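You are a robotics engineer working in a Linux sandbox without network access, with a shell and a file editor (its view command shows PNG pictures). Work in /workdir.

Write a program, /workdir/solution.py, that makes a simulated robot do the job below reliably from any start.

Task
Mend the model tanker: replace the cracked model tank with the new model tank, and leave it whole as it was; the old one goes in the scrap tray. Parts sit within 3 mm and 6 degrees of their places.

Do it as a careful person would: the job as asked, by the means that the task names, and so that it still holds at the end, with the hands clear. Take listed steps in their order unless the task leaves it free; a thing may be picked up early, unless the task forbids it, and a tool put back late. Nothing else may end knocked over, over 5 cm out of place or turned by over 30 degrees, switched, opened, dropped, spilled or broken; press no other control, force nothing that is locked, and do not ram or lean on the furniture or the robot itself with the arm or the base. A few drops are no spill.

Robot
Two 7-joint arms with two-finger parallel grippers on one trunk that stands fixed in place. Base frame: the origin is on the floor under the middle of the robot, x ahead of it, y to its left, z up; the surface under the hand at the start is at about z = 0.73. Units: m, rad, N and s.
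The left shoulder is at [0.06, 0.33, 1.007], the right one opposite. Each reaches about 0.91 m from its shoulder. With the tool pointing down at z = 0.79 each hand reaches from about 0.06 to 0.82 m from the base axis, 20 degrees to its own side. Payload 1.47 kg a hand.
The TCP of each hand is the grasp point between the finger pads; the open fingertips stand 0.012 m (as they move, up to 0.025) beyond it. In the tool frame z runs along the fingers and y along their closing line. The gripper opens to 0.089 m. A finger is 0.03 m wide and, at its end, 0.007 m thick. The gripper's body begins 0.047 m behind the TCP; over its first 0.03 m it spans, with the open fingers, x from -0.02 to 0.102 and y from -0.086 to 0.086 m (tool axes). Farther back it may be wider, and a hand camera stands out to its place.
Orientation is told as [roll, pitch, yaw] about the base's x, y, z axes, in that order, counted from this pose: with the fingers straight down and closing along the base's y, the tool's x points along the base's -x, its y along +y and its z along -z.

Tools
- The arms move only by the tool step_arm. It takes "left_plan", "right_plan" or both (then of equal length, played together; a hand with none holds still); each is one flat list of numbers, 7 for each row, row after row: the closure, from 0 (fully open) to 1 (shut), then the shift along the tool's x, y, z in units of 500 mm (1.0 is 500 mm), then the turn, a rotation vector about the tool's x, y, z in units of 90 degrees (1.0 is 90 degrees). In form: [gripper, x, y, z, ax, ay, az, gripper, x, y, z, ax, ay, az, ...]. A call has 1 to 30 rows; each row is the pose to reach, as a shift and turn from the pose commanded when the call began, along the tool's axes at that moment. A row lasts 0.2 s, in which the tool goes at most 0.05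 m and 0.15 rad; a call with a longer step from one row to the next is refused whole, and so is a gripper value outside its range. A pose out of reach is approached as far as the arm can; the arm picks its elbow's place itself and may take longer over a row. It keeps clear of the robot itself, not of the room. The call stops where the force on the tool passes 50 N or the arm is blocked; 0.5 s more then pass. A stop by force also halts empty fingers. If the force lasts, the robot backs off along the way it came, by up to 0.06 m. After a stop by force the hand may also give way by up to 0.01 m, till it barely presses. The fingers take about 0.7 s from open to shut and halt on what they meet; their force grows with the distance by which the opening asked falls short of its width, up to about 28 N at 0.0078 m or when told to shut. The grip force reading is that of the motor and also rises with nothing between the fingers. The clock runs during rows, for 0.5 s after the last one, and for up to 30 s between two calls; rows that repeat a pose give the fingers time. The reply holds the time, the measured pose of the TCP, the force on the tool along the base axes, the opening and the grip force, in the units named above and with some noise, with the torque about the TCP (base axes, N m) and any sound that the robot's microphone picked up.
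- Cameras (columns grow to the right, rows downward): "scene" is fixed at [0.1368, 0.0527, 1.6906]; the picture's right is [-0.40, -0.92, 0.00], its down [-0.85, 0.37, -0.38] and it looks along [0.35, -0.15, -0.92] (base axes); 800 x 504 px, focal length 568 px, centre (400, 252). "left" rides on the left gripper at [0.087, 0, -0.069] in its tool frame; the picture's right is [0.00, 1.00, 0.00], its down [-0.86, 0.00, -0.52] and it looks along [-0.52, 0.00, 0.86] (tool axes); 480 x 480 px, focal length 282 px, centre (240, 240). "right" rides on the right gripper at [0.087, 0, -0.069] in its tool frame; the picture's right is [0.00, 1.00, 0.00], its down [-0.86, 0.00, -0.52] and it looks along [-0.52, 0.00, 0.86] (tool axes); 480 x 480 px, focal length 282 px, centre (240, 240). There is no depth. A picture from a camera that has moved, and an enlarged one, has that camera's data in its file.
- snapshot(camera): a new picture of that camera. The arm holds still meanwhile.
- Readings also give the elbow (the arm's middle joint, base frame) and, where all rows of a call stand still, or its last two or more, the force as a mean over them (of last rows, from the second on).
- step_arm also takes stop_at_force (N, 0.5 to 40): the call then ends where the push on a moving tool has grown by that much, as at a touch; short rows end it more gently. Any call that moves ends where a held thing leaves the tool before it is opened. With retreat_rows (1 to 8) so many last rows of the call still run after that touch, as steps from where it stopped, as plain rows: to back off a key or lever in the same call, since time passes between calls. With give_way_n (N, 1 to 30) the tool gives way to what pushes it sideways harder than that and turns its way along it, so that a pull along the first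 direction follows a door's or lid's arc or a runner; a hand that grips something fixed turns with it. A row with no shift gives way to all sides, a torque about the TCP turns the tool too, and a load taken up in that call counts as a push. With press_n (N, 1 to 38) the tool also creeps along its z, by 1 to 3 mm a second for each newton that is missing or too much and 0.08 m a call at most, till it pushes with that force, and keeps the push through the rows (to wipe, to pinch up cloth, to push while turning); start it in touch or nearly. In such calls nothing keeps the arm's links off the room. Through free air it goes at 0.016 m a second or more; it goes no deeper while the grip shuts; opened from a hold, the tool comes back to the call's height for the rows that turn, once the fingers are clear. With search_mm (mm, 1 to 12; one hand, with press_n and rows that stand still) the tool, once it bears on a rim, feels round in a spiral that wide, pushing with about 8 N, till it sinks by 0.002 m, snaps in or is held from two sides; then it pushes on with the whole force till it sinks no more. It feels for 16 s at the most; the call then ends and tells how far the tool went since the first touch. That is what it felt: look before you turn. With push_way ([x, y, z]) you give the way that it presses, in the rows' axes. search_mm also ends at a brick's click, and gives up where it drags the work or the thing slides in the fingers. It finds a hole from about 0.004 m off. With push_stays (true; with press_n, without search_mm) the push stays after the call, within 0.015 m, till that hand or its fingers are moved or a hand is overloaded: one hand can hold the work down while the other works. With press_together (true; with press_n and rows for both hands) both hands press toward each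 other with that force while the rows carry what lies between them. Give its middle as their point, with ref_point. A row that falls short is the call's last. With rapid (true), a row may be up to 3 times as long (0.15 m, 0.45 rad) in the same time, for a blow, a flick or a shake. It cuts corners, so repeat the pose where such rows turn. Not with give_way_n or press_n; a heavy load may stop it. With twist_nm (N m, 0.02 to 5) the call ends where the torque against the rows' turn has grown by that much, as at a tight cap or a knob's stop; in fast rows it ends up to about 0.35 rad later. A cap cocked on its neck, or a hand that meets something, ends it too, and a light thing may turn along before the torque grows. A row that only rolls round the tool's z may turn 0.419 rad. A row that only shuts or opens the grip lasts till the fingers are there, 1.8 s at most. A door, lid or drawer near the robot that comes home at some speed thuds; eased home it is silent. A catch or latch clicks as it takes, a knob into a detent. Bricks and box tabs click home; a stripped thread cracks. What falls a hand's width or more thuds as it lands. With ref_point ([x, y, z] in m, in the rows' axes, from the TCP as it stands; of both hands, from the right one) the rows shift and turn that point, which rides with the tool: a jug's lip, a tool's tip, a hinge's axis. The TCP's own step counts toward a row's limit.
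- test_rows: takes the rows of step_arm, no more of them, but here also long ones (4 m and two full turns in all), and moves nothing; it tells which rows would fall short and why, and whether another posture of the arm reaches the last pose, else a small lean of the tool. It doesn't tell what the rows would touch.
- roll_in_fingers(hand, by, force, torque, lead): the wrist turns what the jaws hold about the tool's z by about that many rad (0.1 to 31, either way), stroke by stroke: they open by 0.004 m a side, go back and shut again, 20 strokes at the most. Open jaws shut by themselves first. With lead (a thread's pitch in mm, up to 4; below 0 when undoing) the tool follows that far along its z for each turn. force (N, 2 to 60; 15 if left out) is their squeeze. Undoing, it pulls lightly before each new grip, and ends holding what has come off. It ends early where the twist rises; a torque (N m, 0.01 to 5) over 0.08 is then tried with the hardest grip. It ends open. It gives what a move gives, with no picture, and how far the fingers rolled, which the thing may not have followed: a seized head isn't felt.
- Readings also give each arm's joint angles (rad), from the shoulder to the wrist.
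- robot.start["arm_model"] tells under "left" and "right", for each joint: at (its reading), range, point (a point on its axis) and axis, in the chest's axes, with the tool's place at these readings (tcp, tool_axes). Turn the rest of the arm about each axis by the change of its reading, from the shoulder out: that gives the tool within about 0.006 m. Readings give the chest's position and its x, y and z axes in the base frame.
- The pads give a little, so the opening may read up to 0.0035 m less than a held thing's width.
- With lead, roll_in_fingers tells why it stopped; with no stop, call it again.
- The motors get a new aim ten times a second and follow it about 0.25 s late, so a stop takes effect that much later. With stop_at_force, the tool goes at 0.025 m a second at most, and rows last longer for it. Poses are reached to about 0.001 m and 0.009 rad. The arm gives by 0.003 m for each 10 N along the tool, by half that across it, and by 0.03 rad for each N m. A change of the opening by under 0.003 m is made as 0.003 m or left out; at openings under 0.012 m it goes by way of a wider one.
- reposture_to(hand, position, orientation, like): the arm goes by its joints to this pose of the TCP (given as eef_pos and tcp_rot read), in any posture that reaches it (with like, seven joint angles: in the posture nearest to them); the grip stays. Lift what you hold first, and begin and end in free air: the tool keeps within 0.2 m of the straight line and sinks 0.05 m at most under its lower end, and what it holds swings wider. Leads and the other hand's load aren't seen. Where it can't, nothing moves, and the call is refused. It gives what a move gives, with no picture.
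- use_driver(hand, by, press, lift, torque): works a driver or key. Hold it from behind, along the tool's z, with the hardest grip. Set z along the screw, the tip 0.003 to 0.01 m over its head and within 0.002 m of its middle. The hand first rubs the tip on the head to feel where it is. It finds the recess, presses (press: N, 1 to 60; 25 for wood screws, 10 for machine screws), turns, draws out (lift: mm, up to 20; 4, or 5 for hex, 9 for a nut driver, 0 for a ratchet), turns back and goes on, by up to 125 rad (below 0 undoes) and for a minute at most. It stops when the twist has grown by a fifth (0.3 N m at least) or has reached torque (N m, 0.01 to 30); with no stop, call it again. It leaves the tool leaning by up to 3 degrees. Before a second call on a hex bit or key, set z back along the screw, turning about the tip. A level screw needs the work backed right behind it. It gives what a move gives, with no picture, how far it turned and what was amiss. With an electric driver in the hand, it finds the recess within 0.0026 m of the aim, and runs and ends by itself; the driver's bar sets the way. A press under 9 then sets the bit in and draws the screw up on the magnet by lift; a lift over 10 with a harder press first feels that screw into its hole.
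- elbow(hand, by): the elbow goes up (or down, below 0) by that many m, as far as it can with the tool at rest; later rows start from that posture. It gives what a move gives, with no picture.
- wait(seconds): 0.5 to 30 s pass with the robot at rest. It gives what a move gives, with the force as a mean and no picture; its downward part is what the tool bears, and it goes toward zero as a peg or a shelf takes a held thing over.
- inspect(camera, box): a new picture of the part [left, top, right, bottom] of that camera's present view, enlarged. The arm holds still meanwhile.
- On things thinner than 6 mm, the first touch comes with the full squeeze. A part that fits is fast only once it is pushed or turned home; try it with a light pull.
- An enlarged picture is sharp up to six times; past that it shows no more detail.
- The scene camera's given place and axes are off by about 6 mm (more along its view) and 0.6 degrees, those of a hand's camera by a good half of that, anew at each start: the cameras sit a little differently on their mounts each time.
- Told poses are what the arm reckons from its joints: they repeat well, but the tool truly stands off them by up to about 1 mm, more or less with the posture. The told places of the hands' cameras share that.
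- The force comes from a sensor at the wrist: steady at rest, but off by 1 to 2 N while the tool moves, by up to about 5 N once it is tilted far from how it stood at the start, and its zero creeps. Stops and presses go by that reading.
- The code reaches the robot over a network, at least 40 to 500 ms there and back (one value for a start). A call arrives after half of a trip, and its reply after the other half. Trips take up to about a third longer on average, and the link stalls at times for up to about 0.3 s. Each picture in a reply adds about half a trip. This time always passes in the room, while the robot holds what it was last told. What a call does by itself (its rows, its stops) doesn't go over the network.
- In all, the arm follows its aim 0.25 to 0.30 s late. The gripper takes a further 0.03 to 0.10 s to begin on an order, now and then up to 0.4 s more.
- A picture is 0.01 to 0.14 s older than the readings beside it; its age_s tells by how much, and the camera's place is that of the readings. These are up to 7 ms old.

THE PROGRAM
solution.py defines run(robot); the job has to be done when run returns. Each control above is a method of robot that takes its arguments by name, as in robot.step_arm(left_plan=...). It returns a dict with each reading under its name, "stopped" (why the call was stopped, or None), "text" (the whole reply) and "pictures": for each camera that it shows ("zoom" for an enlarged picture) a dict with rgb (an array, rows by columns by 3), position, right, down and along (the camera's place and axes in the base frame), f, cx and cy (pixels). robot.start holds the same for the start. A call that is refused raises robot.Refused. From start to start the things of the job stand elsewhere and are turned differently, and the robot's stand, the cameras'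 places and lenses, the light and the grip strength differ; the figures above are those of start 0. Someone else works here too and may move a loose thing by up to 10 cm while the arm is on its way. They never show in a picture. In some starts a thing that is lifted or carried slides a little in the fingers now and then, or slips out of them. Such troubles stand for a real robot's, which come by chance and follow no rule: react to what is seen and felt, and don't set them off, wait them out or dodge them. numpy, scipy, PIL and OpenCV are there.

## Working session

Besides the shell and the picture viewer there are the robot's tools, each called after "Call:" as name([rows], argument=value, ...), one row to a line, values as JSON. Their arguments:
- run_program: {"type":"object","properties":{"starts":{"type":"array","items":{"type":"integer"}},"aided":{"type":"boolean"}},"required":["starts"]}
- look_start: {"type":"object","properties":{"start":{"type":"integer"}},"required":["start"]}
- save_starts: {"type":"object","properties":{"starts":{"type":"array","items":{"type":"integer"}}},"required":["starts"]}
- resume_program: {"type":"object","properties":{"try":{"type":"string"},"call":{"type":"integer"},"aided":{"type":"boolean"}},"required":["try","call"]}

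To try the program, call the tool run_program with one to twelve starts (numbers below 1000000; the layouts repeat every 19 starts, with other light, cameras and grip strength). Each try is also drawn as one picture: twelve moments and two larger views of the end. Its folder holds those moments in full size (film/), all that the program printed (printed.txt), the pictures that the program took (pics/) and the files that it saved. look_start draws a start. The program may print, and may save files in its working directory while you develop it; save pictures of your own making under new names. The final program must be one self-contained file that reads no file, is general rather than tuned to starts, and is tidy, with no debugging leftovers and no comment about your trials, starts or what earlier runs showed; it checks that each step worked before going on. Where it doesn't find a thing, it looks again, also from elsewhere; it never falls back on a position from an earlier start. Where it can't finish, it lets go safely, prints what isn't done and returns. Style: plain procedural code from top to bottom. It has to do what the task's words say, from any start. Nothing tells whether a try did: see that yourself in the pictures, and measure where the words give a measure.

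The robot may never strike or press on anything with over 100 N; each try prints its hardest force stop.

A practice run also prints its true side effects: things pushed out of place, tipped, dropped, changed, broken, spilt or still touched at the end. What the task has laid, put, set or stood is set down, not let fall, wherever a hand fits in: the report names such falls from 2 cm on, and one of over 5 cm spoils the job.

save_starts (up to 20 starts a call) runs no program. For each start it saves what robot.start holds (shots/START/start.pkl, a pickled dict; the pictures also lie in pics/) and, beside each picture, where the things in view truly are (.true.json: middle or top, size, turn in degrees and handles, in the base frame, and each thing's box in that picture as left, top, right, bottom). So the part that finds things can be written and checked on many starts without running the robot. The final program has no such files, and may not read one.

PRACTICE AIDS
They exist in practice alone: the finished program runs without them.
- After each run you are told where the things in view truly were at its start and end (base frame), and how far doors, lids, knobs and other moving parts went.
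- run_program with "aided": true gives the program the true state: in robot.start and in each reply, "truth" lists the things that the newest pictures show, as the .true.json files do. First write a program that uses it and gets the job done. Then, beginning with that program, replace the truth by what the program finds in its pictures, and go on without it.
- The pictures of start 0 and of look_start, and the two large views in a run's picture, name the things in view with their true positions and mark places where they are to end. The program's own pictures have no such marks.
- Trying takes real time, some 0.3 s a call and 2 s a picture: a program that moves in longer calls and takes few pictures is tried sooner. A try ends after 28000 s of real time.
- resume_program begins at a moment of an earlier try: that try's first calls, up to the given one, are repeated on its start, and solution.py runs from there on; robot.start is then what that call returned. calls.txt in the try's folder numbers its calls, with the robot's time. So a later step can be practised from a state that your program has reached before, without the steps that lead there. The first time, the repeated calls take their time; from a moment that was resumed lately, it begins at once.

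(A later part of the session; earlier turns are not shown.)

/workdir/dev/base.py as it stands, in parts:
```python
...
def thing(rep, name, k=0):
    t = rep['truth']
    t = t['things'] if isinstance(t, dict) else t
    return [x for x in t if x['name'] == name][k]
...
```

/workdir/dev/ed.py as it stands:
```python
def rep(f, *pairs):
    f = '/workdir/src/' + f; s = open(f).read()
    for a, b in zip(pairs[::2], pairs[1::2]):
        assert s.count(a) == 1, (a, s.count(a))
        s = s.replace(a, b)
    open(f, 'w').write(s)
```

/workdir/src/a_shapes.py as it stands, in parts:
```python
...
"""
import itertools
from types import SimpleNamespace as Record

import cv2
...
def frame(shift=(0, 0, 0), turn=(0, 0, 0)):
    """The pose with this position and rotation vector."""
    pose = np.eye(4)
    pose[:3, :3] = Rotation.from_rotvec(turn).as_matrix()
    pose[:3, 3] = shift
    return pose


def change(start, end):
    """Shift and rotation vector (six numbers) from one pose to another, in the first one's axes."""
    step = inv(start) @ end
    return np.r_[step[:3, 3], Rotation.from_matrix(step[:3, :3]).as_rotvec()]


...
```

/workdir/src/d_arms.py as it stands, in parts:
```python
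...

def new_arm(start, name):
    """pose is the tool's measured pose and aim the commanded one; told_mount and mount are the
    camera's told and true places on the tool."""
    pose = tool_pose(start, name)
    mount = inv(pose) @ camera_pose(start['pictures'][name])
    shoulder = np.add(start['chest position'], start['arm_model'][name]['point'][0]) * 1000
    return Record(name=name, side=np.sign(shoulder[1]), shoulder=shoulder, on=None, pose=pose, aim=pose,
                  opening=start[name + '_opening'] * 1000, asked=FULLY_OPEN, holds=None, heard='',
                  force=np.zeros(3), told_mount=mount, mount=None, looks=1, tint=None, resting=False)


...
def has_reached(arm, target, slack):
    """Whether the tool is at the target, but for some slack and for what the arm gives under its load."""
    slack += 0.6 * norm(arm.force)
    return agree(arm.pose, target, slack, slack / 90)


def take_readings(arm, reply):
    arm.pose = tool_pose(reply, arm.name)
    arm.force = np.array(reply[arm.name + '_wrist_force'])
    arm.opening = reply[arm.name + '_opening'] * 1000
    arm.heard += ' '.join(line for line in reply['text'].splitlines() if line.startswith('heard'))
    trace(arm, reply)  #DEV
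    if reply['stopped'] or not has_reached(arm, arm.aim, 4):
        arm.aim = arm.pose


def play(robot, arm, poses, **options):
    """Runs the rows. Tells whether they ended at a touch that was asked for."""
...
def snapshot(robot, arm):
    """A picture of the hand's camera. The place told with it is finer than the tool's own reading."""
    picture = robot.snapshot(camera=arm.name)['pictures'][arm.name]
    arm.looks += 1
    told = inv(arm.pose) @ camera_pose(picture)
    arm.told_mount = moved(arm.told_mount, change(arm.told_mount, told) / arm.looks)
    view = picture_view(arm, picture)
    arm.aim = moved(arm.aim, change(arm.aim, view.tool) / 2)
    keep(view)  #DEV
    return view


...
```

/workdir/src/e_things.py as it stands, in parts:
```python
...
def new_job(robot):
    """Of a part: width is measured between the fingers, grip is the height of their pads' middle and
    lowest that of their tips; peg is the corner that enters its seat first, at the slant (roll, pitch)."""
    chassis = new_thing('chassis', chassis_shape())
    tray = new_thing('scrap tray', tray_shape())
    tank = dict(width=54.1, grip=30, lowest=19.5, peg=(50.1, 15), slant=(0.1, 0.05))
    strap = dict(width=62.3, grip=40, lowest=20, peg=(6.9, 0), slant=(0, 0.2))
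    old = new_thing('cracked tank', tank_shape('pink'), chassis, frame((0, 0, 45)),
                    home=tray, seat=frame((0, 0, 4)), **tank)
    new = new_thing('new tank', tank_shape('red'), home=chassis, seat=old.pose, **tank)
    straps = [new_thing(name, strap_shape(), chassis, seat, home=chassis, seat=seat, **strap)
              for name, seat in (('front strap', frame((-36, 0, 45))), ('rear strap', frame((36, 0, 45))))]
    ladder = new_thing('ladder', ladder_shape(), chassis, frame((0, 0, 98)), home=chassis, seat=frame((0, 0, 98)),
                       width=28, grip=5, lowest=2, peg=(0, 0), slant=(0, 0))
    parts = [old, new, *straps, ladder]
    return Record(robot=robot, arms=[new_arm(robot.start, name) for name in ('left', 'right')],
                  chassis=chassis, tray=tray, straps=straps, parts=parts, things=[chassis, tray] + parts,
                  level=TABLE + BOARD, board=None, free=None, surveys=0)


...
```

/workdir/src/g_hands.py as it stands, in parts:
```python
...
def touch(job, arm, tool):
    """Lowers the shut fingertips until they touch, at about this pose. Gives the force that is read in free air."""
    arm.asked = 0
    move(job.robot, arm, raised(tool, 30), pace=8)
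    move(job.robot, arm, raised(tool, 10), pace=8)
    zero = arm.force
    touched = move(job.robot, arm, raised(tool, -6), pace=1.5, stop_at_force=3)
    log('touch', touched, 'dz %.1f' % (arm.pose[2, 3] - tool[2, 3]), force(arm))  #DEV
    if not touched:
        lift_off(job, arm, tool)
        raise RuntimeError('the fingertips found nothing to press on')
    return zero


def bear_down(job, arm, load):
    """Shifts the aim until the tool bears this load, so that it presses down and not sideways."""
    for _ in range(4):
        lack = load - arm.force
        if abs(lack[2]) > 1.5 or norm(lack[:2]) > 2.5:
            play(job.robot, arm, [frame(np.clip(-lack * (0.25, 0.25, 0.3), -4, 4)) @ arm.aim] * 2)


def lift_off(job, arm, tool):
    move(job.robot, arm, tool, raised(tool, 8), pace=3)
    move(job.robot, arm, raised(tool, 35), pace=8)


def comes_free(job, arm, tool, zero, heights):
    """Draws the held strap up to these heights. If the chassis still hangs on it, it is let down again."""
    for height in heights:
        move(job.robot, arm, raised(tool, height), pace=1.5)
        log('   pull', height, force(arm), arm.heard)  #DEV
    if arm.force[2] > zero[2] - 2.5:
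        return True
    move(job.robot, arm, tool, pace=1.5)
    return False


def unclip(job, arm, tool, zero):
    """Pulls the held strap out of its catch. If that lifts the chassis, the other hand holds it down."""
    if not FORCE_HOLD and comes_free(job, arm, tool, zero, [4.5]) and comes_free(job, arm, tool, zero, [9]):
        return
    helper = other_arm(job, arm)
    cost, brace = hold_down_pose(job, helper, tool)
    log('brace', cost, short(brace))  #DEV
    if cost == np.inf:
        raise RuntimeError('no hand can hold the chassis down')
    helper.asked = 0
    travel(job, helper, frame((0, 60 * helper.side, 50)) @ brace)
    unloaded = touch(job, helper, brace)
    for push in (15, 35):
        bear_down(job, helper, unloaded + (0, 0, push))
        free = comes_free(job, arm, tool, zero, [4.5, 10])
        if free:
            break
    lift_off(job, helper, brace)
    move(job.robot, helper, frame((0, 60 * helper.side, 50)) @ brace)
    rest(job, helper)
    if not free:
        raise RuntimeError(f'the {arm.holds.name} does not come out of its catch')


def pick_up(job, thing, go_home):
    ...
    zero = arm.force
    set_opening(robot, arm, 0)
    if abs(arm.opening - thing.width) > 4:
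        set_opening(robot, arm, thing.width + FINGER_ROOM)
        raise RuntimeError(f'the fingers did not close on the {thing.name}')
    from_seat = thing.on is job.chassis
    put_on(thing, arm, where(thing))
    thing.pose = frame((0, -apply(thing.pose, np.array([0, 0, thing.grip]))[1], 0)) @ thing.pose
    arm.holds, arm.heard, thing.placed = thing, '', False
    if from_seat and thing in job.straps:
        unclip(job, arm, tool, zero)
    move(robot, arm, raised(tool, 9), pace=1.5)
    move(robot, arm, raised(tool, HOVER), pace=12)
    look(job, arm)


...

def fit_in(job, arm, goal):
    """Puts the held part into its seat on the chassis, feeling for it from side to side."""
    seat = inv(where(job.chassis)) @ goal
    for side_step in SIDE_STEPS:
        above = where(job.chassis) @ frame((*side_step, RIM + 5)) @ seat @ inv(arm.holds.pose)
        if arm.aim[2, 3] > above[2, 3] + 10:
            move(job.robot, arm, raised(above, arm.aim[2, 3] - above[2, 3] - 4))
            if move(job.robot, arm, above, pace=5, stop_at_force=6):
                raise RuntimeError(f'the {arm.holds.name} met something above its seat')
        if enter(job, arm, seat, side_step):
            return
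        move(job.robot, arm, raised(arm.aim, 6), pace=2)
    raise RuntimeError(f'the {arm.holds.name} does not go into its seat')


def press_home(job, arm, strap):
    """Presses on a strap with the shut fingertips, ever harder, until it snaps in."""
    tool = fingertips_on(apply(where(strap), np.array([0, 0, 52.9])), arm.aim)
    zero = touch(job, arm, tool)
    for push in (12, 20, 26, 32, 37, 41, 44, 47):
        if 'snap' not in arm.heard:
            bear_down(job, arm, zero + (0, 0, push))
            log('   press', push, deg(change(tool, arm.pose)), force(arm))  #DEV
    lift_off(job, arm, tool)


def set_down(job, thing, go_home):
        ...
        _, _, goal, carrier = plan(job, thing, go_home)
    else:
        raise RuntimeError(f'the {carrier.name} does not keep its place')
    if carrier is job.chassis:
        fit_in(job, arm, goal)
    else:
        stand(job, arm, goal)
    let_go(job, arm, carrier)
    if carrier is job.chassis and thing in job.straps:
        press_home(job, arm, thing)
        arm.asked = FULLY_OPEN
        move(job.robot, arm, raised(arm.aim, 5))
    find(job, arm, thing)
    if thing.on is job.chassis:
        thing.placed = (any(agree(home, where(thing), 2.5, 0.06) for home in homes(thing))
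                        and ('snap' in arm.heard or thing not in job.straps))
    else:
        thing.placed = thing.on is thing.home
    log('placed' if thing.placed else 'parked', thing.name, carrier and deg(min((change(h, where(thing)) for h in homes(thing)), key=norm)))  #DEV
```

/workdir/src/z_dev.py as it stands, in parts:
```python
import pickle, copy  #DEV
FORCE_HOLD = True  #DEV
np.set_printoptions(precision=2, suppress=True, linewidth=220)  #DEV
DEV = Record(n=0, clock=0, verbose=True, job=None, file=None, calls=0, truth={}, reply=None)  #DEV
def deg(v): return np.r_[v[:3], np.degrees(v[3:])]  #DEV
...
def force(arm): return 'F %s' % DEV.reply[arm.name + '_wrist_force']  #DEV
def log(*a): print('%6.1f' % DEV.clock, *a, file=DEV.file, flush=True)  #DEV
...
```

View /workdir/runs/016_start12/film.png

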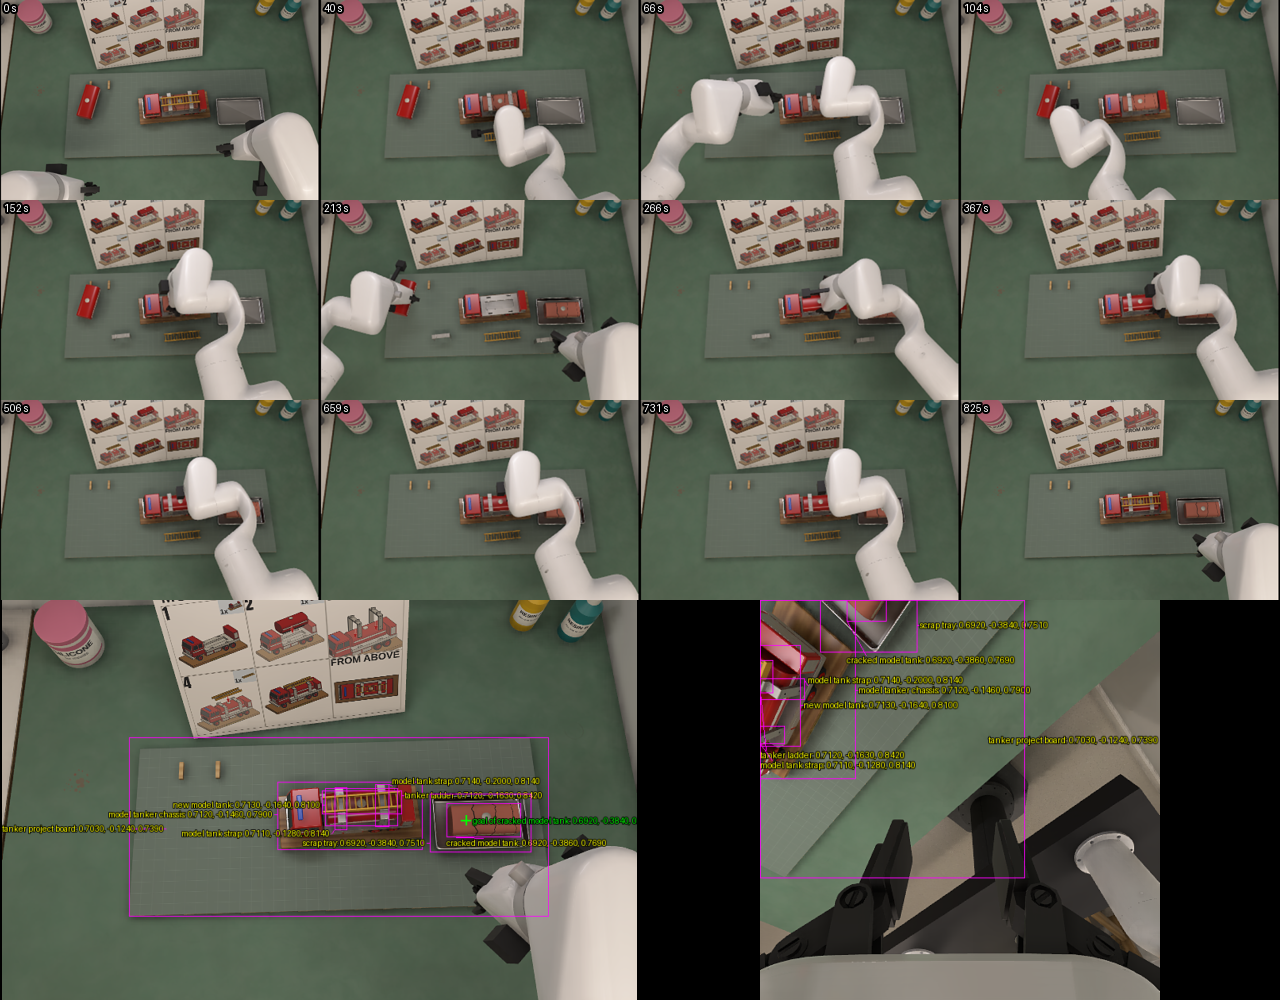

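```bash
cd /workdir; grep -n -A24 "286.7 touch" runs/016_start13/log.txt | cut -c1-200; grep -n -B12 -A1 "press 26" runs/016_start12/log.txt | cut -c1-200 | head -60; grep -n "^1[56][0-9]" runs/016_start13/calls.txt | cut -c1-260 | head -20
```

```text
280: 286.7 touch True dz 1.3 F [0.3, 0.2, 0.9]
281- 287.9       c157 left [542.8   2.7 862.8] off [ 0.2 -0.1  3. ] F [0.1, 0.5, 4.5] open 0.0 elb 0.2828  
282- 289.0       c158 left [543.1   2.7 862.6] off [ 0.5 -0.3  5. ] F [-0.1, 0.7, 6.9] open 0.0 elb 0.2828  
283- 290.1       c159 left [543.7   2.7 862.6] off [ 1.2 -0.4  6.4] F [-0.1, 1.0, 8.6] open 0.0 elb 0.282  
284- 291.3       c160 left [543.7   2.8 862.5] off [ 1.2 -0.6  7.3] F [0.0, 1.0, 9.7] open 0.0 elb 0.2828  
285- 291.3    press 12 [ 0.17  1.11 -0.77 -0.52 -0.11 -0.  ] F [0.0, 1.0, 9.7]
286- 292.4       c161 left [543.8   2.4 862.3] off [ 1.4 -1.2 10.1] F [-1.6, 1.9, 14.3] open 0.0 elb 0.2821  
287- 293.6       c162 left [543.8   2.6 862.2] off [ 1.9 -1.5 11.6] F [-2.3, 1.8, 17.0] open 0.0 elb 0.2829  
288- 294.7       c163 left [543.6   2.6 862.1] off [ 2.3 -2.  12.3] F [-0.4, 1.3, 16.2] open 0.0 elb 0.2829  
289- 295.8       c164 left [543.7   2.8 862.1] off [ 2.5 -2.1 13.3] F [-1.4, 1.3, 17.8] open 0.0 elb 0.2829  
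290- 295.8    press 20 [ 0.17  1.11 -0.37 -0.92 -0.34 -0.  ] F [-1.4, 1.3, 17.8]
291- 296.9       c165 left [542.6   2.9 861.2] off [ 1.8 -2.3 14.8] F [-4.6, 3.5, 22.0] open 0.0 elb 0.2831 ['heard: snap'] 
292- 298.0       c166 left [542.2   3.1 861.4] off [ 2.6 -3.  16.1] F [-2.4, 1.8, 22.7] open 0.0 elb 0.2829  
293- 299.2       c167 left [542.2   3.1 861.4] off [ 3.3 -3.4 17. ] F [-2.2, 1.9, 23.8] open 0.0 elb 0.283  
294- 300.3       c168 left [541.6   3.4 861.4] off [ 3.3 -3.6 17.6] F [-0.6, 0.7, 23.0] open 0.0 elb 0.2841  
295- 300.3    press 26 [ 0.75 -1.    0.33 -1.2  -0.52  0.05] F [-0.6, 0.7, 23.0]
296- 301.8       c169 left [542.    3.1 861.6] off [-0.6  0.5 -8.1] F [3.7, -2.2, 10.7] open 0.0 elb 0.2811  
297- 303.4       c170 left [538.9   6.  878.7] off [ -3.7   3.4 -18. ] F [0.2, 0.0, -0.2] open 0.0 elb 0.2821  
298- 303.4 TROUBLE the left hand fell short of its aim
299- 303.4 ==== front strap True
300- 303.4 plan front strap 0.8 left tilt 0.00 cam -1.0 to [542.3   4.7 784.2 -90.7   0.2] chassis stretch [525, 523]
301- 304.7       c171 left [543.    3.6 894.3] off [ 0.5 -0.1  0.4] F [0.2, 0.1, 0.0] open 80.1 elb 0.2819  
302- 304.7 view 29 c172
303- 304.7    judge chassis 0.93 0.87 at [541.8 -31.9 739.  -90.7   0.1] moved [ 0.78 -0.11  0.03  0.04  0.05  0.  ]
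304- 304.7 locate chassis 0.87 [541.8 -31.9 739.  -90.7   0.1] ERR [0.  0.  0.4] yaw 0.3 tilt 0
301- 317.8       c168 right [ 713.3 -126.8  862. ] off [1.2 0.3 6.9] F [-0.4, -0.4, 8.2] open 0.0 elb -0.27  
302- 319.1       c169 right [ 712.9 -127.   862. ] off [0.9 0.1 8. ] F [-0.1, -0.1, 9.2] open 0.0 elb -0.2702  
303- 319.1    press 12 [ 0.17 -0.85 -0.7   0.52 -0.06  0.  ] F [-0.1, -0.1, 9.2]
304- 320.3       c170 right [ 713.6 -126.7  861.8] off [ 1.6  0.4 11.1] F [-1.6, -0.4, 12.8] open 0.0 elb -0.2702  
305- 321.6       c171 right [ 713.6 -126.7  861.7] off [ 2.   0.4 13.1] F [-2.8, -0.7, 15.1] open 0.0 elb -0.2702  
306- 322.8       c172 right [ 713.4 -126.7  861.6] off [0.5 0.1 1.4] F [-2.8, -1.2, 17.0] open 0.0 elb -0.2697  
307- 324.0       c173 right [ 713.4 -126.7  861.6] off [1.1 0.3 2.3] F [-2.8, -0.9, 17.0] open 0.0 elb -0.2697  
308- 324.0    press 20 [-0.09 -1.37 -0.3   0.8  -0.17  0.12] F [-2.8, -0.9, 17.0]
309- 325.3       c174 right [ 712.2 -126.8  860.6] off [0.6 0.4 4. ] F [-4.4, -1.8, 20.0] open 0.0 elb -0.271 ['heard: snap'] 
310- 326.5       c175 right [ 711.8 -126.9  860.8] off [1.3 0.6 6. ] F [-2.8, -0.6, 21.2] open 0.0 elb -0.271  
311- 327.8       c176 right [ 711.8 -126.9  860.7] off [2.  0.7 7.3] F [-3.3, -0.7, 22.1] open 0.0 elb -0.272  
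312- 329.1       c177 right [ 711.7 -126.9  860.7] off [2.7 0.8 8.5] F [-2.9, -1.1, 24.4] open 0.0 elb -0.272  
313: 329.1    press 26 [-0.    0.34  0.6   1.38 -0.29  0.12] F [-2.9, -1.1, 24.4]
314- 331.3       c178 right [ 712.1 -126.8  861.1] off [ 0.1  0.1 -8.2] F [2.6, 1.1, 5.3] open 0.0 elb -0.2701  
--
374- 385.1       c208 right [ 717.7 -199.6  861.9] off [0.8 0.1 7.1] F [-0.2, -0.1, 7.4] open 0.0 elb -0.297  
375- 386.4       c209 right [ 718.4 -199.6  861.9] off [1.6 0.1 8.5] F [-0.9, 0.0, 9.6] open 0.0 elb -0.2969  
376- 386.4    press 12 [ 0.15 -1.37 -0.94  0.57 -0.11  0.  ] F [-0.9, 0.0, 9.6]
377- 387.6       c210 right [ 718.7 -199.4  861.7] off [ 2.1  0.4 11.4] F [-1.2, -0.1, 13.0] open 0.0 elb -0.2969  
378- 388.9       c211 right [ 718.7 -199.4  861.7] off [ 2.4  0.4 13.5] F [-3.0, -0.6, 16.0] open 0.0 elb -0.2969  
379- 390.1       c212 right [ 718.5 -199.3  861.6] off [ 3.   0.7 14.6] F [-1.0, -0.5, 16.3] open 0.0 elb -0.2971  
380- 391.4       c213 right [ 718.5 -199.3  861.5] off [0.3 0.2 1. ] F [-1.4, -0.6, 17.7] open 0.0 elb -0.2971  
381- 391.4    press 20 [-0.14 -1.49 -0.54  1.03 -0.06  0.  ] F [-1.4, -0.6, 17.7]
382- 392.6       c214 right [ 718.5 -199.4  861.5] off [0.6 0.2 3.5] F [-2.4, 0.0, 20.0] open 0.0 elb -0.2981  
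383- 393.9       c215 right [ 718.3 -199.4  861.4] off [1.1 0.3 5.2] F [-2.1, -0.2, 21.7] open 0.0 elb -0.2982  
384- 395.1       c216 right [ 718.4 -199.4  861.5] off [1.7 0.3 6.6] F [-1.1, -0.1, 22.4] open 0.0 elb -0.2982  
385- 396.4       c217 right [ 718.4 -199.4  861.5] off [2.  0.4 7.7] F [-1.7, -0.3, 23.6] open 0.0 elb -0.2982  
386: 396.4    press 26 [-0.05 -1.39 -0.54  1.55 -0.23  0.  ] F [-1.7, -0.3, 23.6]
387- 397.6       c218 right [ 718.4 -199.4  861.5] off [ 2.5  0.5 10.2] F [-4.1, -0.8, 27.6] open 0.0 elb -0.2982  
--
462- 478.5       c264 right [ 717.2 -197.3  861.9] off [1.1 0.5 6.9] F [-0.6, 0.0, 7.8] open 0.0 elb -0.292  
463- 479.8       c265 right [ 717.3 -197.2  861.8] off [1.4 0.7 8.1] F [-0.9, 0.0, 10.1] open 0.0 elb -0.292  
464- 479.8    press 12 [-0.41 -1.07 -0.49  0.46 -0.11 -0.  ] F [-0.9, 0.0, 10.1]
465- 481.1       c266 right [ 717.7 -197.2  861.7] off [ 2.   0.8 10.9] F [-1.6, 0.0, 12.4] open 0.0 elb -0.292  
466- 482.3       c267 right [ 717.7 -197.   861.6] off [ 2.4  1.1 13.1] F [-2.9, -0.4, 15.8] open 0.0 elb -0.2918  
467- 483.6       c268 right [ 717.5 -197.   861.5] off [ 3.   1.2 14.3] F [-0.9, -0.2, 16.4] open 0.0 elb -0.293  
468- 484.9       c269 right [ 717.5 -196.9  861.5] off [0.2 0.2 1.1] F [-1.2, -0.3, 17.7] open 0.0 elb -0.293  
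469- 484.9    press 20 [-0.7  -1.29 -0.18  0.97  0.   -0.  ] F [-1.2, -0.3, 17.7]
470- 486.1       c270 right [ 717.4 -197.2  861.4] off [0.5 0.1 3.5] F [-2.5, 0.1, 20.1] open 0.0 elb -0.293  
471- 487.4       c271 right [ 717.2 -197.2  861.5] off [0.9 0.1 5.3] F [-1.7, -0.6, 21.7] open 0.0 elb -0.293  
472- 488.7       c272 right [ 717.2 -197.4  861.5] off [1.4 0.2 6.6] F [-2.4, -0.1, 23.2] open 0.0 elb -0.293  
473- 490.0       c273 right [ 717.  -197.6  861.5] off [1.8 0.1 7.5] F [-1.6, -0.2, 23.8] open 0.0 elb -0.2929  
474: 490.0    press 26 [-0.03 -0.75 -0.19  1.49 -0.11  0.  ] F [-1.6, -0.2, 23.8]
475- 491.3       c274 right [ 717.  -197.6  861.4] off [2.2 0.2 9.8] F [-3.0, -0.1, 26.3] open 0.0 elb -0.2929  
--
550- 571.6       c320 right [ 716.8 -196.9  862.3] off [1.6 0.3 7.2] F [-0.5, -0.5, 8.2] open 0.0 elb -0.2881  
551- 572.8       c321 right [ 716.8 -197.2  862.2] off [1.8 0.1 8.3] F [-0.8, -0.1, 9.1] open 0.0 elb -0.2881  
552- 572.8    press 12 [-0.55 -1.33 -1.11  0.46 -0.11 -0.06] F [-0.8, -0.1, 9.1]
553- 574.1       c322 right [ 717.1 -197.1  862. ] off [ 2.3  0.2 11.4] F [-1.0, -0.2, 13.6] open 0.0 elb -0.2881  
554- 575.3       c323 right [ 717.1 -197.1  862. ] off [ 2.6  0.2 13.4] F [-1.5, -0.1, 14.8] open 0.0 elb -0.2881  
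555- 576.7       c324 right [ 717.1 -196.9  861.9] off [0.4 0.2 1.5] F [-3.1, -0.4, 17.5] open 0.0 elb -0.2881  
556- 577.9       c325 right [ 717.  -196.9  861.9] off [1.2 0.2 2.3] F [-1.8, -0.5, 18.1] open 0.0 elb -0.2879  
557- 577.9    press 20 [-0.84 -1.55 -0.8   0.97 -0.   -0.06] F [-1.8, -0.5, 18.1]
558- 579.2       c326 right [ 716.8 -196.8  861.8] off [1.5 0.4 4.7] F [-1.4, -0.6, 19.9] open 0.0 elb -0.288  
559- 580.5       c327 right [ 716.8 -196.6  861.5] off [1.9 0.7 6.2] F [-3.0, -0.9, 22.6] open 0.0 elb -0.288  
560- 581.7       c328 right [ 716.6 -197.1  861.5] off [2.5 0.4 7.3] F [-1.2, -0.6, 23.7] open 0.0 elb -0.288  
561- 583.0       c329 right [ 716.6 -196.9  861.4] off [2.8 0.7 8. ] F [-1.7, -0.9, 24.8] open 0.0 elb -0.288  
562: 583.0    press 26 [-0.85 -1.15 -0.3   1.43  0.    0.06] F [-1.7, -0.9, 24.8]
563- 584.2       c330 right [ 716.6 -196.9  861.4] off [ 3.3  0.8 10.2] F [-2.9, -0.5, 27.5] open 0.0 elb -0.288  
--
150:150 276.6 s step_arm
151:151 278.8 s step_arm
152:152 280.0 s step_arm
153:153 281.5 s step_arm
154:154 283.0 s step_arm
155:155 284.3 s step_arm
156:156 286.7 s step_arm
157:157 287.9 s step_arm
158:158 289.0 s step_arm
159:159 290.1 s step_arm
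160:160 291.3 s step_arm
161:161 292.4 s step_arm
162:162 293.6 s step_arm
163:163 294.7 s step_arm
164:164 295.8 s step_arm
165:165 296.9 s step_arm
166:166 298.0 s step_arm
167:167 299.2 s step_arm
168:168 300.3 s step_arm
169:169 301.8 s step_arm
```

```bash
cd /workdir; for r in 016_start12; do grep -E "====|TROUBLE|pull|brace|touch T|placed|parked|down|stand|heard" runs/$r/log.txt | cut -c1-150 | grep -v " c[0-9]* .*touch *$"; done | head -80
```

```text
  12.4 ==== ladder False
  43.0 stand True dz -1.7
  45.9 parked ladder None
  45.9 ==== rear strap False
  60.8 brace 8.892509676848908 [707.8 -72.9 863.1 111.4 145.6]
  72.3 touch True dz 0.7 F [-2.0, 1.1, 1.2]
  79.0    pull 4.5 F [3.6, 0.4, -5.8] 
  80.7       c44 right [ 717.9 -197.9  842.1] off [0.4 0.4 0.1] F [0.1, -0.1, -0.3] open 62.3 elb -0.238 ['heard: pop'] 
  80.7    pull 10 F [0.1, -0.1, -0.3] heard: pop
 104.5 stand True dz -0.8
 107.3 parked rear strap None
 107.3 ==== front strap False
 118.3 brace 22.177766003031742 [707.9 -73.7 862.9 111.  145.6]
 130.5 touch True dz 1.0 F [-1.7, 1.0, 1.2]
 137.1       c72 right [ 712.5 -128.4  837.3] off [0.4 0.3 1.1] F [0.1, 0.3, -0.3] open 62.3 elb -0.242 ['heard: pop'] 
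 137.1    pull 4.5 F [0.1, 0.3, -0.3] heard: pop
 138.8    pull 10 F [-0.2, 0.0, -0.3] heard: pop
 163.2 stand True dz -0.4
 166.2 parked front strap None
 166.2 ==== cracked tank True
 191.1 stand True dz 0.3
 194.1 placed cracked tank [ 1.23  0.3  -0.4   0.01 -0.06  0.09]
 194.1 ==== new tank True
 222.5 stand True dz -1.3
 225.3 parked new tank None
 225.3 ==== new tank True
 266.4    down -0.0 F [1.2, -0.8, 0.1]
 269.5 placed new tank [-0.29 -0.13 -1.06 -0.01  0.25  0.13]
 269.5 ==== front strap True
 305.7    down 2.4 F [-0.5, 1.6, 0.6]
 314.1 touch True dz 1.2 F [0.2, -0.1, 0.6]
 325.3       c174 right [ 712.2 -126.8  860.6] off [0.6 0.4 4. ] F [-4.4, -1.8, 20.0] open 0.0 elb -0.271 ['heard: snap'] 
 334.7 placed front strap [ 0.65  0.    1.59 -0.    0.02 -0.19]
 334.7 ==== rear strap True
 371.8    down 0.9 F [0.1, 0.7, 0.4]
 381.4 touch True dz 1.3 F [0.0, -0.1, 0.5]
 398.8       c219 right [ 716.9 -199.1  860.5] off [ 2.   1.  10.5] F [-5.1, -1.0, 28.6] open 0.0 elb -0.2982 ['heard: snap'] 
 405.6 TROUBLE the right hand fell short of its aim
 405.6 ==== rear strap True
 414.1 brace 8.853776329906733 [707.7 -73.5 862.6 110.9 145.6]
 426.5 touch True dz 1.3 F [-2.2, 1.6, 1.3]
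 433.2    pull 4.5 F [3.3, 0.3, -5.8] 
 434.9       c238 right [ 716.3 -199.1  842.5] off [-0.4 -0.   0.2] F [0.0, 0.1, -0.3] open 62.3 elb -0.2949 ['heard: pop'] 
 434.9    pull 10 F [0.0, 0.1, -0.3] heard: pop
 466.7    down 1.3 F [0.0, 0.3, 0.6]
 474.8 touch True dz 1.2 F [0.0, 0.0, 0.6]
 492.5       c275 right [ 715.5 -197.   860.7] off [ 1.5  0.9 10.8] F [-4.4, -0.5, 28.7] open 0.0 elb -0.293 ['heard: snap'] 
 499.1 TROUBLE the right hand fell short of its aim
 499.1 ==== rear strap True
 507.3 brace 8.836323565285177 [707.5 -74.1 862.7 110.6 145.6]
 519.1 touch True dz 1.1 F [-2.6, 1.7, 1.3]
 525.8    pull 4.5 F [4.6, 0.3, -5.7] 
 527.5       c294 right [ 715.9 -199.9  842.8] off [ 0.1 -0.3  0.3] F [0.1, -0.1, -0.3] open 62.3 elb -0.2896 ['heard: pop'] 
 527.5    pull 10 F [0.1, -0.1, -0.3] heard: pop
 559.2    down 1.2 F [-0.3, 0.0, 0.5]
 567.9 touch True dz 1.4 F [0.0, 0.0, 0.4]
 585.5       c331 right [ 715.4 -196.8  860.3] off [ 2.9  1.  10.5] F [-4.0, -0.4, 28.0] open 0.0 elb -0.2881 ['heard: snap'] 
 592.1 TROUBLE the right hand fell short of its aim
 592.1 ==== rear strap True
 600.5 brace 8.847144113728726 [707.3 -74.5 862.7 110.3 145.6]
 612.5 touch True dz 1.1 F [-2.3, 1.3, 1.5]
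 619.2    pull 4.5 F [3.5, 0.3, -5.5] 
 620.9       c350 right [ 715.4 -199.9  843.5] off [0.5 0.3 0.8] F [0.0, 0.3, -0.3] open 62.3 elb -0.2861 ['heard: pop'] 
 620.9    pull 10 F [0.0, 0.3, -0.3] heard: pop
 653.1    down 1.0 F [-0.1, 0.5, 0.7]
 661.7 touch True dz 1.5 F [-0.1, -0.1, 0.6]
 679.2       c387 right [ 714.7 -197.4  860.6] off [ 2.1  1.2 10.5] F [-4.8, -0.9, 28.5] open 0.0 elb -0.2839 ['heard: snap'] 
 685.9 TROUBLE the right hand fell short of its aim
 685.9 ==== rear strap True
 694.1 brace 8.872871183446144 [707.4 -74.4 862.9 110.1 145.6]
 706.6 touch True dz 1.1 F [-2.4, 1.2, 1.7]
 713.2    pull 4.5 F [3.5, 0.3, -5.2] 
 714.9       c406 right [ 714.3 -199.9  843.3] off [-0.3  0.3  0.7] F [0.0, 0.0, -0.4] open 62.3 elb -0.2808 ['heard: pop'] 
 714.9    pull 10 F [0.0, 0.0, -0.4] heard: pop
 746.8    down 1.1 F [0.2, 0.1, 0.8]
 755.4 touch True dz 1.4 F [0.0, 0.1, 0.5]
 773.0       c443 right [ 713.4 -201.   860.5] off [ 2.2  0.7 11.2] F [-4.3, -0.6, 27.9] open 0.0 elb -0.2811 ['heard: snap'] 
 781.4 placed rear strap [ 0.46  0.35  1.01 -0.01 -0.03 -0.07]
 781.4 ==== ladder True
 816.1    down 0.2 F [-0.1, -0.2, 0.3]
```

```bash
cd /workdir; cat > /tmp/e.py <<'E'
exec(open('dev/ed.py').read())
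rep('d_arms.py', "slack += 0.6 * norm(arm.force)", "slack += 1.3 * norm(arm.force)",
"def new_arm(start, name):", "def new_arm(start, name, heard):",
"holds=None, heard='',", "holds=None, heard=heard,",
"""    arm.heard += ' '.join(line for line in reply['text'].splitlines() if line.startswith('heard'))
""", """    listen(arm, reply)
""",
"def take_readings(arm, reply):", '''def listen(arm, reply):
    """Notes the sounds of the straps' catches: a snap as one takes, a pop as one lets go."""
    for line in reply['text'].splitlines():
        if line.startswith('heard'):
            arm.heard += re.findall('snap|pop', line)


def take_readings(arm, reply):''',
"""    picture = robot.snapshot(camera=arm.name)['pictures'][arm.name]
""", """    reply = robot.snapshot(camera=arm.name)
    if 'heard' in reply['text']: log('SNAPSHOT', reply['text'])  #DEV
    picture = reply['pictures'][arm.name]
""")
rep('a_shapes.py', "import itertools\n", "import itertools\nimport re\n")
rep('e_things.py', """    return Record(robot=robot, arms=[new_arm(robot.start, name) for name in ('left', 'right')],
""", """    heard = []
    return Record(robot=robot, arms=[new_arm(robot.start, name, heard) for name in ('left', 'right')], heard=heard,
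""")
s = open('src/g_hands.py').read()
a, b = s.index('def bear_down'), s.index('def lift_off')
s = s[:a] + '''def bear_down(job, arm, zero, push):
    """Presses with this force, or until a catch snaps. The tool gives way sideways, so that nothing is dragged."""
    sounds = len(job.heard)
    for _ in range(30):
        load = arm.force - zero
        if load[2] > push or 'snap' in job.heard[sounds:]:
            return
        step = np.r_[np.clip(0.3 * load[:2], -1.5, 1.5), -np.clip(0.6 * (push - load[2]), 1, 3)]
        play(job.robot, arm, [frame(step) @ arm.aim] * 2)


''' + s[b:]
a, b = s.index('    for push in (12, 20'), s.index('    lift_off(job, arm, tool)\n\n\ndef set_down')
s = s[:a] + """    bear_down(job, arm, zero, 45.5)
    log('   press', deg(change(tool, arm.pose)), force(arm))  #DEV
""" + s[b:]
open('src/g_hands.py', 'w').write(s)
rep('g_hands.py', "bear_down(job, helper, unloaded + (0, 0, push))", "bear_down(job, helper, unloaded, push)",
"for push in (15, 35):", "for push, height in ((20, 14), (35, 25)):",
"comes_free(job, arm, tool, zero, [4.5, 10])", "comes_free(job, arm, tool, zero, [6, 10, height])",
"arm.holds, arm.heard, thing.placed = thing, '', False", "arm.holds, thing.placed = thing, False",
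"('snap' in arm.heard or thing not in job.straps)", "(job.heard[-1:] == ['snap'] or thing not in job.straps)",
"""        fit_in(job, arm, goal)
""", """        job.heard.clear()
        fit_in(job, arm, goal)
""",
"    if carrier is job.chassis and thing in job.straps:", "    if carrier is job.chassis and thing in job.straps and job.heard[-1:] != ['snap']:",
"force(arm), arm.heard)", "force(arm), arm.heard[-1:])")
rep('z_dev.py', "FORCE_HOLD = True", "FORCE_HOLD = False")
E
python /tmp/e.py; python dev/build.py
cat > dev/sum.sh <<'E'
#!/bin/bash
# summary of runs: dev/sum.sh 017
for d in /workdir/runs/$1*; do echo "== $(basename $d)"; python - $d <<'P'
import sys, re
out = []
for l in open(sys.argv[1] + '/log.txt'):
    w = l.split(); t = w[0]; r = ' '.join(w[1:])
    if r.startswith('===='): out.append('\n %s %s' % (t, r[5:]))
    elif r.startswith('plan') and '|' not in out[-1][-1:]: out.append(re.search(' (left|right) ', r).group(1)[0].upper() + re.search(r'tilt (\S+)', r).group(1)[1:3])
    elif r.startswith('TROUBLE'): out.append('!! ' + r[8:160])
    elif r.startswith('pull'): out.append('p%s:%s' % (w[2], re.search(r'(\S+)\]', r).group(1)))
    elif r.startswith('brace'): out.append('BR')
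    elif r.startswith('press'): out.append('P' + re.search(r'F \[.* (\S+)\]', r).group(1))
    elif r.startswith('down'): out.append('d' + w[2])
    elif r.startswith('stand'): out.append('st' + w[-1])
    elif r.startswith('placed'): out.append('OK' + ''.join(' %.1f' % float(x) for x in re.search(r'\[(.*)\]', r).group(1).split()[:3]))
    elif r.startswith('parked'): out.append('pk')
    elif r.startswith('hold'):
        v = [float(x) for x in r.split('[')[2].strip(']').split()]
        if max(map(abs, v[:3])) > 2 or max(map(abs, v[3:])) > 2.5: out.append('HOLD%s' % [round(x, 1) for x in v])
    elif r.startswith('locate') and 'ERR' in r:
        v = [float(x) for x in re.search(r'ERR \[(.*?)\]', r).group(1).split()]; s = float(re.search(r' (-?\d\.\d\d) ', r).group(1))
        if s < .5: out.append('{%s s%.2f}' % (w[2], s))
    elif 'heard' in r and r.startswith('c'): out.append('<%s>' % re.search(r"heard: (.*?)'", r).group(1))
print(*out)
P
done
E
chmod +x dev/sum.sh; dev/sum.sh 016_start12
```

```text
1268 lines
== 016_start12

 12.4 ladder False R.0 HOLD[-1.3, -0.1, -2.6, 0.0, 0.2, 0.1] R.0 st-1.7 pk 
 45.9 rear strap False R.0 BR p4.5:-5.8 <pop> p10:-0.3 R.0 st-0.8 pk 
 107.3 front strap False R.2 BR <pop> p4.5:-0.3 p10:-0.3 R.2 st-0.4 {front s0.49} pk 
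 166.2 cracked tank True R.0 R.0 st0.3 OK 1.2 0.3 -0.4 
 194.1 new tank True L.2 L.1 st-1.3 pk 
 225.3 new tank True R.4 R.4 d-0.0 OK -0.3 -0.1 -1.1 
 269.5 front strap True R.0 R.0 d2.4 P9.2 P17.0 <snap> P24.4 OK 0.7 0.0 1.6 
 334.7 rear strap True R.0 R.0 d0.9 P9.6 P17.7 P23.6 <snap> P29.0 !! the right hand fell short of its aim 
 405.6 rear strap True R.0 BR p4.5:-5.8 <pop> p10:-0.3 R.0 d1.3 P10.1 P17.7 P23.8 <snap> P29.8 !! the right hand fell short of its aim 
 499.1 rear strap True R.0 BR p4.5:-5.7 <pop> p10:-0.3 R.0 d1.2 P9.1 P18.1 P24.8 <snap> P30.2 !! the right hand fell short of its aim 
 592.1 rear strap True R.0 BR p4.5:-5.5 <pop> p10:-0.3 R.0 d1.0 P9.2 P18.5 P22.8 <snap> P30.0 !! the right hand fell short of its aim 
 685.9 rear strap True R.0 BR p4.5:-5.2 <pop> p10:-0.4 R.0 d1.1 P9.1 P17.0 P22.6 <snap> P28.9 OK 0.5 0.3 1.0 
 781.4 ladder True R.0 R.0 d0.2 OK -0.6 0.0 -0.1
```

Call:
run_program(starts=[0,1,2,3,4,5,6,7], aided=true)

```text
start 0: the program ran to its end; ended at 352 s after 215 calls; force stops 0; side effects: none; picture: runs/017_start0/film.png
truly, at the start (base frame, m): model tanker chassis middle [0.42, 0.02, 0.79], turned -87.0 degrees; new model tank middle [0.499, 0.227, 0.765], turned -35.0 degrees; tanker ladder middle [0.421, 0.002, 0.842], turned -87.0 degrees; model tank strap middle [0.419, 0.038, 0.814], turned -87.0 degrees; model tank strap middle [0.423, -0.034, 0.814], turned -87.0 degrees; cracked model tank middle [0.421, 0.002, 0.81], turned -87.0 degrees; scrap tin top [0.486, -0.278, 0.743], turned -91.0 degrees; scrap tray middle [0.486, -0.278, 0.751], turned -91.0 degrees; tanker project board middle [0.501, -0.019, 0.739], turned -91.0 degrees
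truly, at the end (base frame, m): model tanker chassis middle [0.421, 0.017, 0.79], turned -87.0 degrees; new model tank middle [0.422, 0.0, 0.81], turned 93.0 degrees; tanker ladder middle [0.422, 0.0, 0.842], turned -87.0 degrees; model tank strap middle [0.42, 0.035, 0.814], turned -87.0 degrees; model tank strap middle [0.424, -0.037, 0.814], turned -87.0 degrees; cracked model tank middle [0.485, -0.276, 0.769], turned 89.0 degrees; scrap tin top [0.486, -0.279, 0.743], turned -91.0 degrees; scrap tray middle [0.486, -0.279, 0.751], turned -91.0 degrees; tanker project board middle [0.501, -0.019, 0.739], turned -91.0 degrees
The tanker is mended.

start 1: the program ran to its end; ended at 311 s after 199 calls; force stops 0; side effects: none; picture: runs/017_start1/film.png
truly, at the start (base frame, m): model tanker chassis middle [0.66, -0.056, 0.79], turned -91.0 degrees; new model tank middle [0.652, 0.235, 0.765], turned -124.0 degrees; tanker ladder middle [0.66, -0.074, 0.842], turned -91.0 degrees; model tank strap middle [0.66, -0.038, 0.814], turned -91.0 degrees; model tank strap middle [0.659, -0.11, 0.814], turned -91.0 degrees; cracked model tank middle [0.66, -0.074, 0.81], turned -91.0 degrees; scrap tin top [0.562, -0.328, 0.743], turned -91.0 degrees; scrap tray middle [0.562, -0.328, 0.751], turned -91.0 degrees; tanker project board middle [0.575, -0.068, 0.739], turned -91.0 degrees
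truly, at the end (base frame, m): model tanker chassis middle [0.66, -0.056, 0.79], turned -91.0 degrees; new model tank middle [0.66, -0.074, 0.81], turned -91.0 degrees; tanker ladder middle [0.66, -0.074, 0.842], turned -91.0 degrees; model tank strap middle [0.66, -0.038, 0.814], turned -91.0 degrees; model tank strap middle [0.659, -0.11, 0.814], turned -92.0 degrees; cracked model tank middle [0.562, -0.325, 0.769], turned 89.0 degrees; scrap tin top [0.562, -0.328, 0.743], turned -91.0 degrees; scrap tray middle [0.562, -0.328, 0.751], turned -91.0 degrees; tanker project board middle [0.575, -0.068, 0.739], turned -91.0 degrees
The tanker is mended.

start 2: the program ran to its end; ended at 405 s after 203 calls; force stops 0; side effects: none; picture: runs/017_start2/film.png
truly, at the start (base frame, m): model tanker chassis middle [0.593, 0.032, 0.79], turned -91.0 degrees; new model tank middle [0.586, 0.315, 0.765], turned 75.0 degrees; tanker ladder middle [0.593, 0.014, 0.842], turned -91.0 degrees; model tank strap middle [0.594, 0.05, 0.814], turned -91.0 degrees; model tank strap middle [0.592, -0.022, 0.814], turned -91.0 degrees; cracked model tank middle [0.593, 0.014, 0.81], turned -91.0 degrees; scrap tin top [0.505, -0.23, 0.743], turned -91.0 degrees; scrap tray middle [0.505, -0.23, 0.751], turned -91.0 degrees; tanker project board middle [0.519, 0.03, 0.739], turned -91.0 degrees
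truly, at the end (base frame, m): model tanker chassis middle [0.593, 0.032, 0.79], turned -91.0 degrees; new model tank middle [0.593, 0.014, 0.81], turned 89.0 degrees; tanker ladder middle [0.593, 0.014, 0.842], turned -91.0 degrees; model tank strap middle [0.593, 0.05, 0.814], turned -91.0 degrees; model tank strap middle [0.592, -0.022, 0.814], turned -91.0 degrees; cracked model tank middle [0.505, -0.231, 0.769], turned -91.0 degrees; scrap tin top [0.505, -0.23, 0.743], turned -91.0 degrees; scrap tray middle [0.505, -0.23, 0.751], turned -91.0 degrees
The tanker is mended.

start 3: the program ran to its end; ended at 397 s after 228 calls; force stops 0; side effects: none; picture: runs/017_start3/film.png
truly, at the start (base frame, m): model tanker chassis middle [0.458, 0.048, 0.79], turned -100.0 degrees; new model tank middle [0.6, 0.156, 0.765], turned 47.0 degrees; tanker ladder middle [0.455, 0.031, 0.842], turned -100.0 degrees; model tank strap middle [0.461, 0.066, 0.814], turned -100.0 degrees; model tank strap middle [0.449, -0.005, 0.814], turned -100.0 degrees; cracked model tank middle [0.455, 0.031, 0.81], turned -100.0 degrees; scrap tin top [0.588, -0.032, 0.743], turned 97.0 degrees; tanker project board middle [0.51, 0.068, 0.739], turned -97.0 degrees; scrap tray middle [0.588, -0.032, 0.751], turned 97.0 degrees
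truly, at the end (base frame, m): model tanker chassis middle [0.458, 0.047, 0.79], turned -100.0 degrees; new model tank middle [0.456, 0.029, 0.81], turned -100.0 degrees; tanker ladder middle [0.456, 0.029, 0.842], turned -100.0 degrees; model tank strap middle [0.461, 0.065, 0.814], turned -100.0 degrees; model tank strap middle [0.449, -0.006, 0.814], turned -100.0 degrees; cracked model tank middle [0.586, -0.033, 0.769], turned -83.0 degrees; scrap tray middle [0.588, -0.032, 0.751], turned 97.0 degrees
The tanker is mended.

start 4: the program ran to its end; ended at 394 s after 211 calls; force stops 0; side effects: none; picture: runs/017_start4/film.png
truly, at the start (base frame, m): model tanker chassis middle [0.463, -0.028, 0.79], turned -96.0 degrees; new model tank middle [0.489, 0.172, 0.765], turned -20.0 degrees; tanker ladder middle [0.461, -0.046, 0.842], turned -96.0 degrees; model tank strap middle [0.465, -0.011, 0.814], turned -96.0 degrees; model tank strap middle [0.457, -0.082, 0.814], turned -96.0 degrees; cracked model tank middle [0.461, -0.046, 0.81], turned -96.0 degrees; scrap tin top [0.485, -0.316, 0.743], turned -93.0 degrees; scrap tray middle [0.485, -0.316, 0.751], turned -93.0 degrees; tanker project board middle [0.508, -0.057, 0.739], turned -93.0 degrees
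truly, at the end (base frame, m): model tanker chassis middle [0.462, -0.028, 0.79], turned -96.0 degrees; new model tank middle [0.46, -0.046, 0.81], turned 84.0 degrees; tanker ladder middle [0.461, -0.046, 0.842], turned -96.0 degrees; model tank strap middle [0.464, -0.01, 0.814], turned -96.0 degrees; model tank strap middle [0.456, -0.082, 0.814], turned -96.0 degrees; cracked model tank middle [0.485, -0.317, 0.769], turned -94.0 degrees; scrap tin top [0.485, -0.316, 0.743], turned -93.0 degrees; scrap tray middle [0.485, -0.316, 0.751], turned -93.0 degrees; tanker project board middle [0.508, -0.057, 0.739], turned -93.0 degrees
The tanker is mended.

start 5: the program ran to its end; ended at 367 s after 218 calls; force stops 0; side effects: none; picture: runs/017_start5/film.png
truly, at the start (base frame, m): model tanker chassis middle [0.477, 0.152, 0.79], turned -92.0 degrees; new model tank middle [0.58, -0.039, 0.765], turned 164.0 degrees; tanker ladder middle [0.476, 0.134, 0.842], turned -92.0 degrees; model tank strap middle [0.477, 0.17, 0.814], turned -92.0 degrees; model tank strap middle [0.475, 0.098, 0.814], turned -92.0 degrees; cracked model tank middle [0.476, 0.134, 0.81], turned -92.0 degrees; scrap tin top [0.535, -0.249, 0.743], turned -92.0 degrees; tanker project board middle [0.555, 0.011, 0.739], turned -92.0 degrees; scrap tray middle [0.535, -0.249, 0.751], turned -92.0 degrees
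truly, at the end (base frame, m): model tanker chassis middle [0.476, 0.151, 0.79], turned -92.0 degrees; new model tank middle [0.476, 0.133, 0.81], turned -92.0 degrees; tanker ladder middle [0.476, 0.133, 0.842], turned -92.0 degrees; model tank strap middle [0.477, 0.169, 0.814], turned -92.0 degrees; model tank strap middle [0.474, 0.097, 0.814], turned -92.0 degrees; cracked model tank middle [0.534, -0.255, 0.769], turned -93.0 degrees; scrap tin top [0.535, -0.248, 0.743], turned -92.0 degrees; scrap tray middle [0.535, -0.248, 0.751], turned -92.0 degrees
The tanker is mended.

start 6: the program ran to its end; ended at 152 s after 95 calls; force stops 0; side effects: tank strap is still touched; picture: runs/017_start6/film.png
truly, at the start (base frame, m): model tanker chassis middle [0.694, 0.0, 0.79], turned -108.0 degrees; new model tank middle [0.722, 0.216, 0.766], turned -19.0 degrees; tanker ladder middle [0.688, -0.017, 0.842], turned -108.0 degrees; model tank strap middle [0.7, 0.017, 0.814], turned -108.0 degrees; model tank strap middle [0.677, -0.052, 0.814], turned -108.0 degrees; cracked model tank middle [0.688, -0.017, 0.81], turned -108.0 degrees; scrap tin top [0.638, -0.253, 0.743], turned -89.0 degrees; scrap tray middle [0.638, -0.253, 0.751], turned -89.0 degrees; tanker project board middle [0.644, 0.007, 0.739], turned -89.0 degrees
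truly, at the end (base frame, m): model tanker chassis middle [0.694, 0.0, 0.79], turned -108.0 degrees; new model tank middle [0.722, 0.216, 0.766], turned -19.0 degrees; tanker ladder middle [0.584, 0.093, 0.744], turned -108.0 degrees; model tank strap middle [0.501, -0.311, 1.041], turned -46.0 degrees; model tank strap middle [0.56, -0.051, 0.769], turned 162.0 degrees; cracked model tank middle [0.688, -0.017, 0.81], turned -108.0 degrees; scrap tin top [0.638, -0.253, 0.743], turned -89.0 degrees; scrap tray middle [0.638, -0.253, 0.751], turned -89.0 degrees
Trouble: row 1 steps farther than a row can; nothing moved
Trouble: row 1 steps farther than a row can; nothing moved
Trouble: row 1 steps farther than a row can; nothing moved
Trouble: row 1 steps farther than a row can; nothing moved
Trouble: row 1 steps farther than a row can; nothing moved
Trouble: row 1 steps farther than a row can; nothing moved
Trouble: row 1 steps farther than a row can; nothing moved
Trouble: row 1 steps farther than a row can; nothing moved
Not in place: cracked tank, new tank, front strap, rear strap, ladder

start 7: the program ran to its end; ended at 378 s after 208 calls; force stops 0; side effects: none; picture: runs/017_start7/film.png
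truly, at the start (base frame, m): model tanker chassis middle [0.671, -0.053, 0.79], turned -91.0 degrees; new model tank middle [0.698, 0.194, 0.765], turned -16.0 degrees; tanker ladder middle [0.67, -0.071, 0.842], turned -91.0 degrees; model tank strap middle [0.671, -0.035, 0.814], turned -91.0 degrees; model tank strap middle [0.669, -0.107, 0.814], turned -91.0 degrees; cracked model tank middle [0.67, -0.071, 0.81], turned -91.0 degrees; scrap tin top [0.641, -0.348, 0.743], turned -88.0 degrees; scrap tray middle [0.641, -0.348, 0.751], turned -88.0 degrees
truly, at the end (base frame, m): model tanker chassis middle [0.669, -0.052, 0.79], turned -91.0 degrees; new model tank middle [0.669, -0.07, 0.81], turned -91.0 degrees; tanker ladder middle [0.669, -0.07, 0.842], turned -91.0 degrees; model tank strap middle [0.67, -0.034, 0.814], turned -91.0 degrees; model tank strap middle [0.668, -0.106, 0.814], turned -91.0 degrees; cracked model tank middle [0.642, -0.349, 0.769], turned -87.0 degrees; scrap tin top [0.641, -0.348, 0.743], turned -88.0 degrees; scrap tray middle [0.641, -0.348, 0.751], turned -88.0 degrees; tanker project board middle [0.64, -0.087, 0.739], turned -88.0 degrees
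Trouble: the rear strap found no firm place to stand
Trouble: row 1 steps farther than a row can; nothing moved
Trouble: row 1 steps farther than a row can; nothing moved
Trouble: row 1 steps farther than a row can; nothing moved
Trouble: row 1 steps farther than a row can; nothing moved
Trouble: the right hand fell short of its aim
Trouble: the right hand fell short of its aim
The tanker is mended.
```

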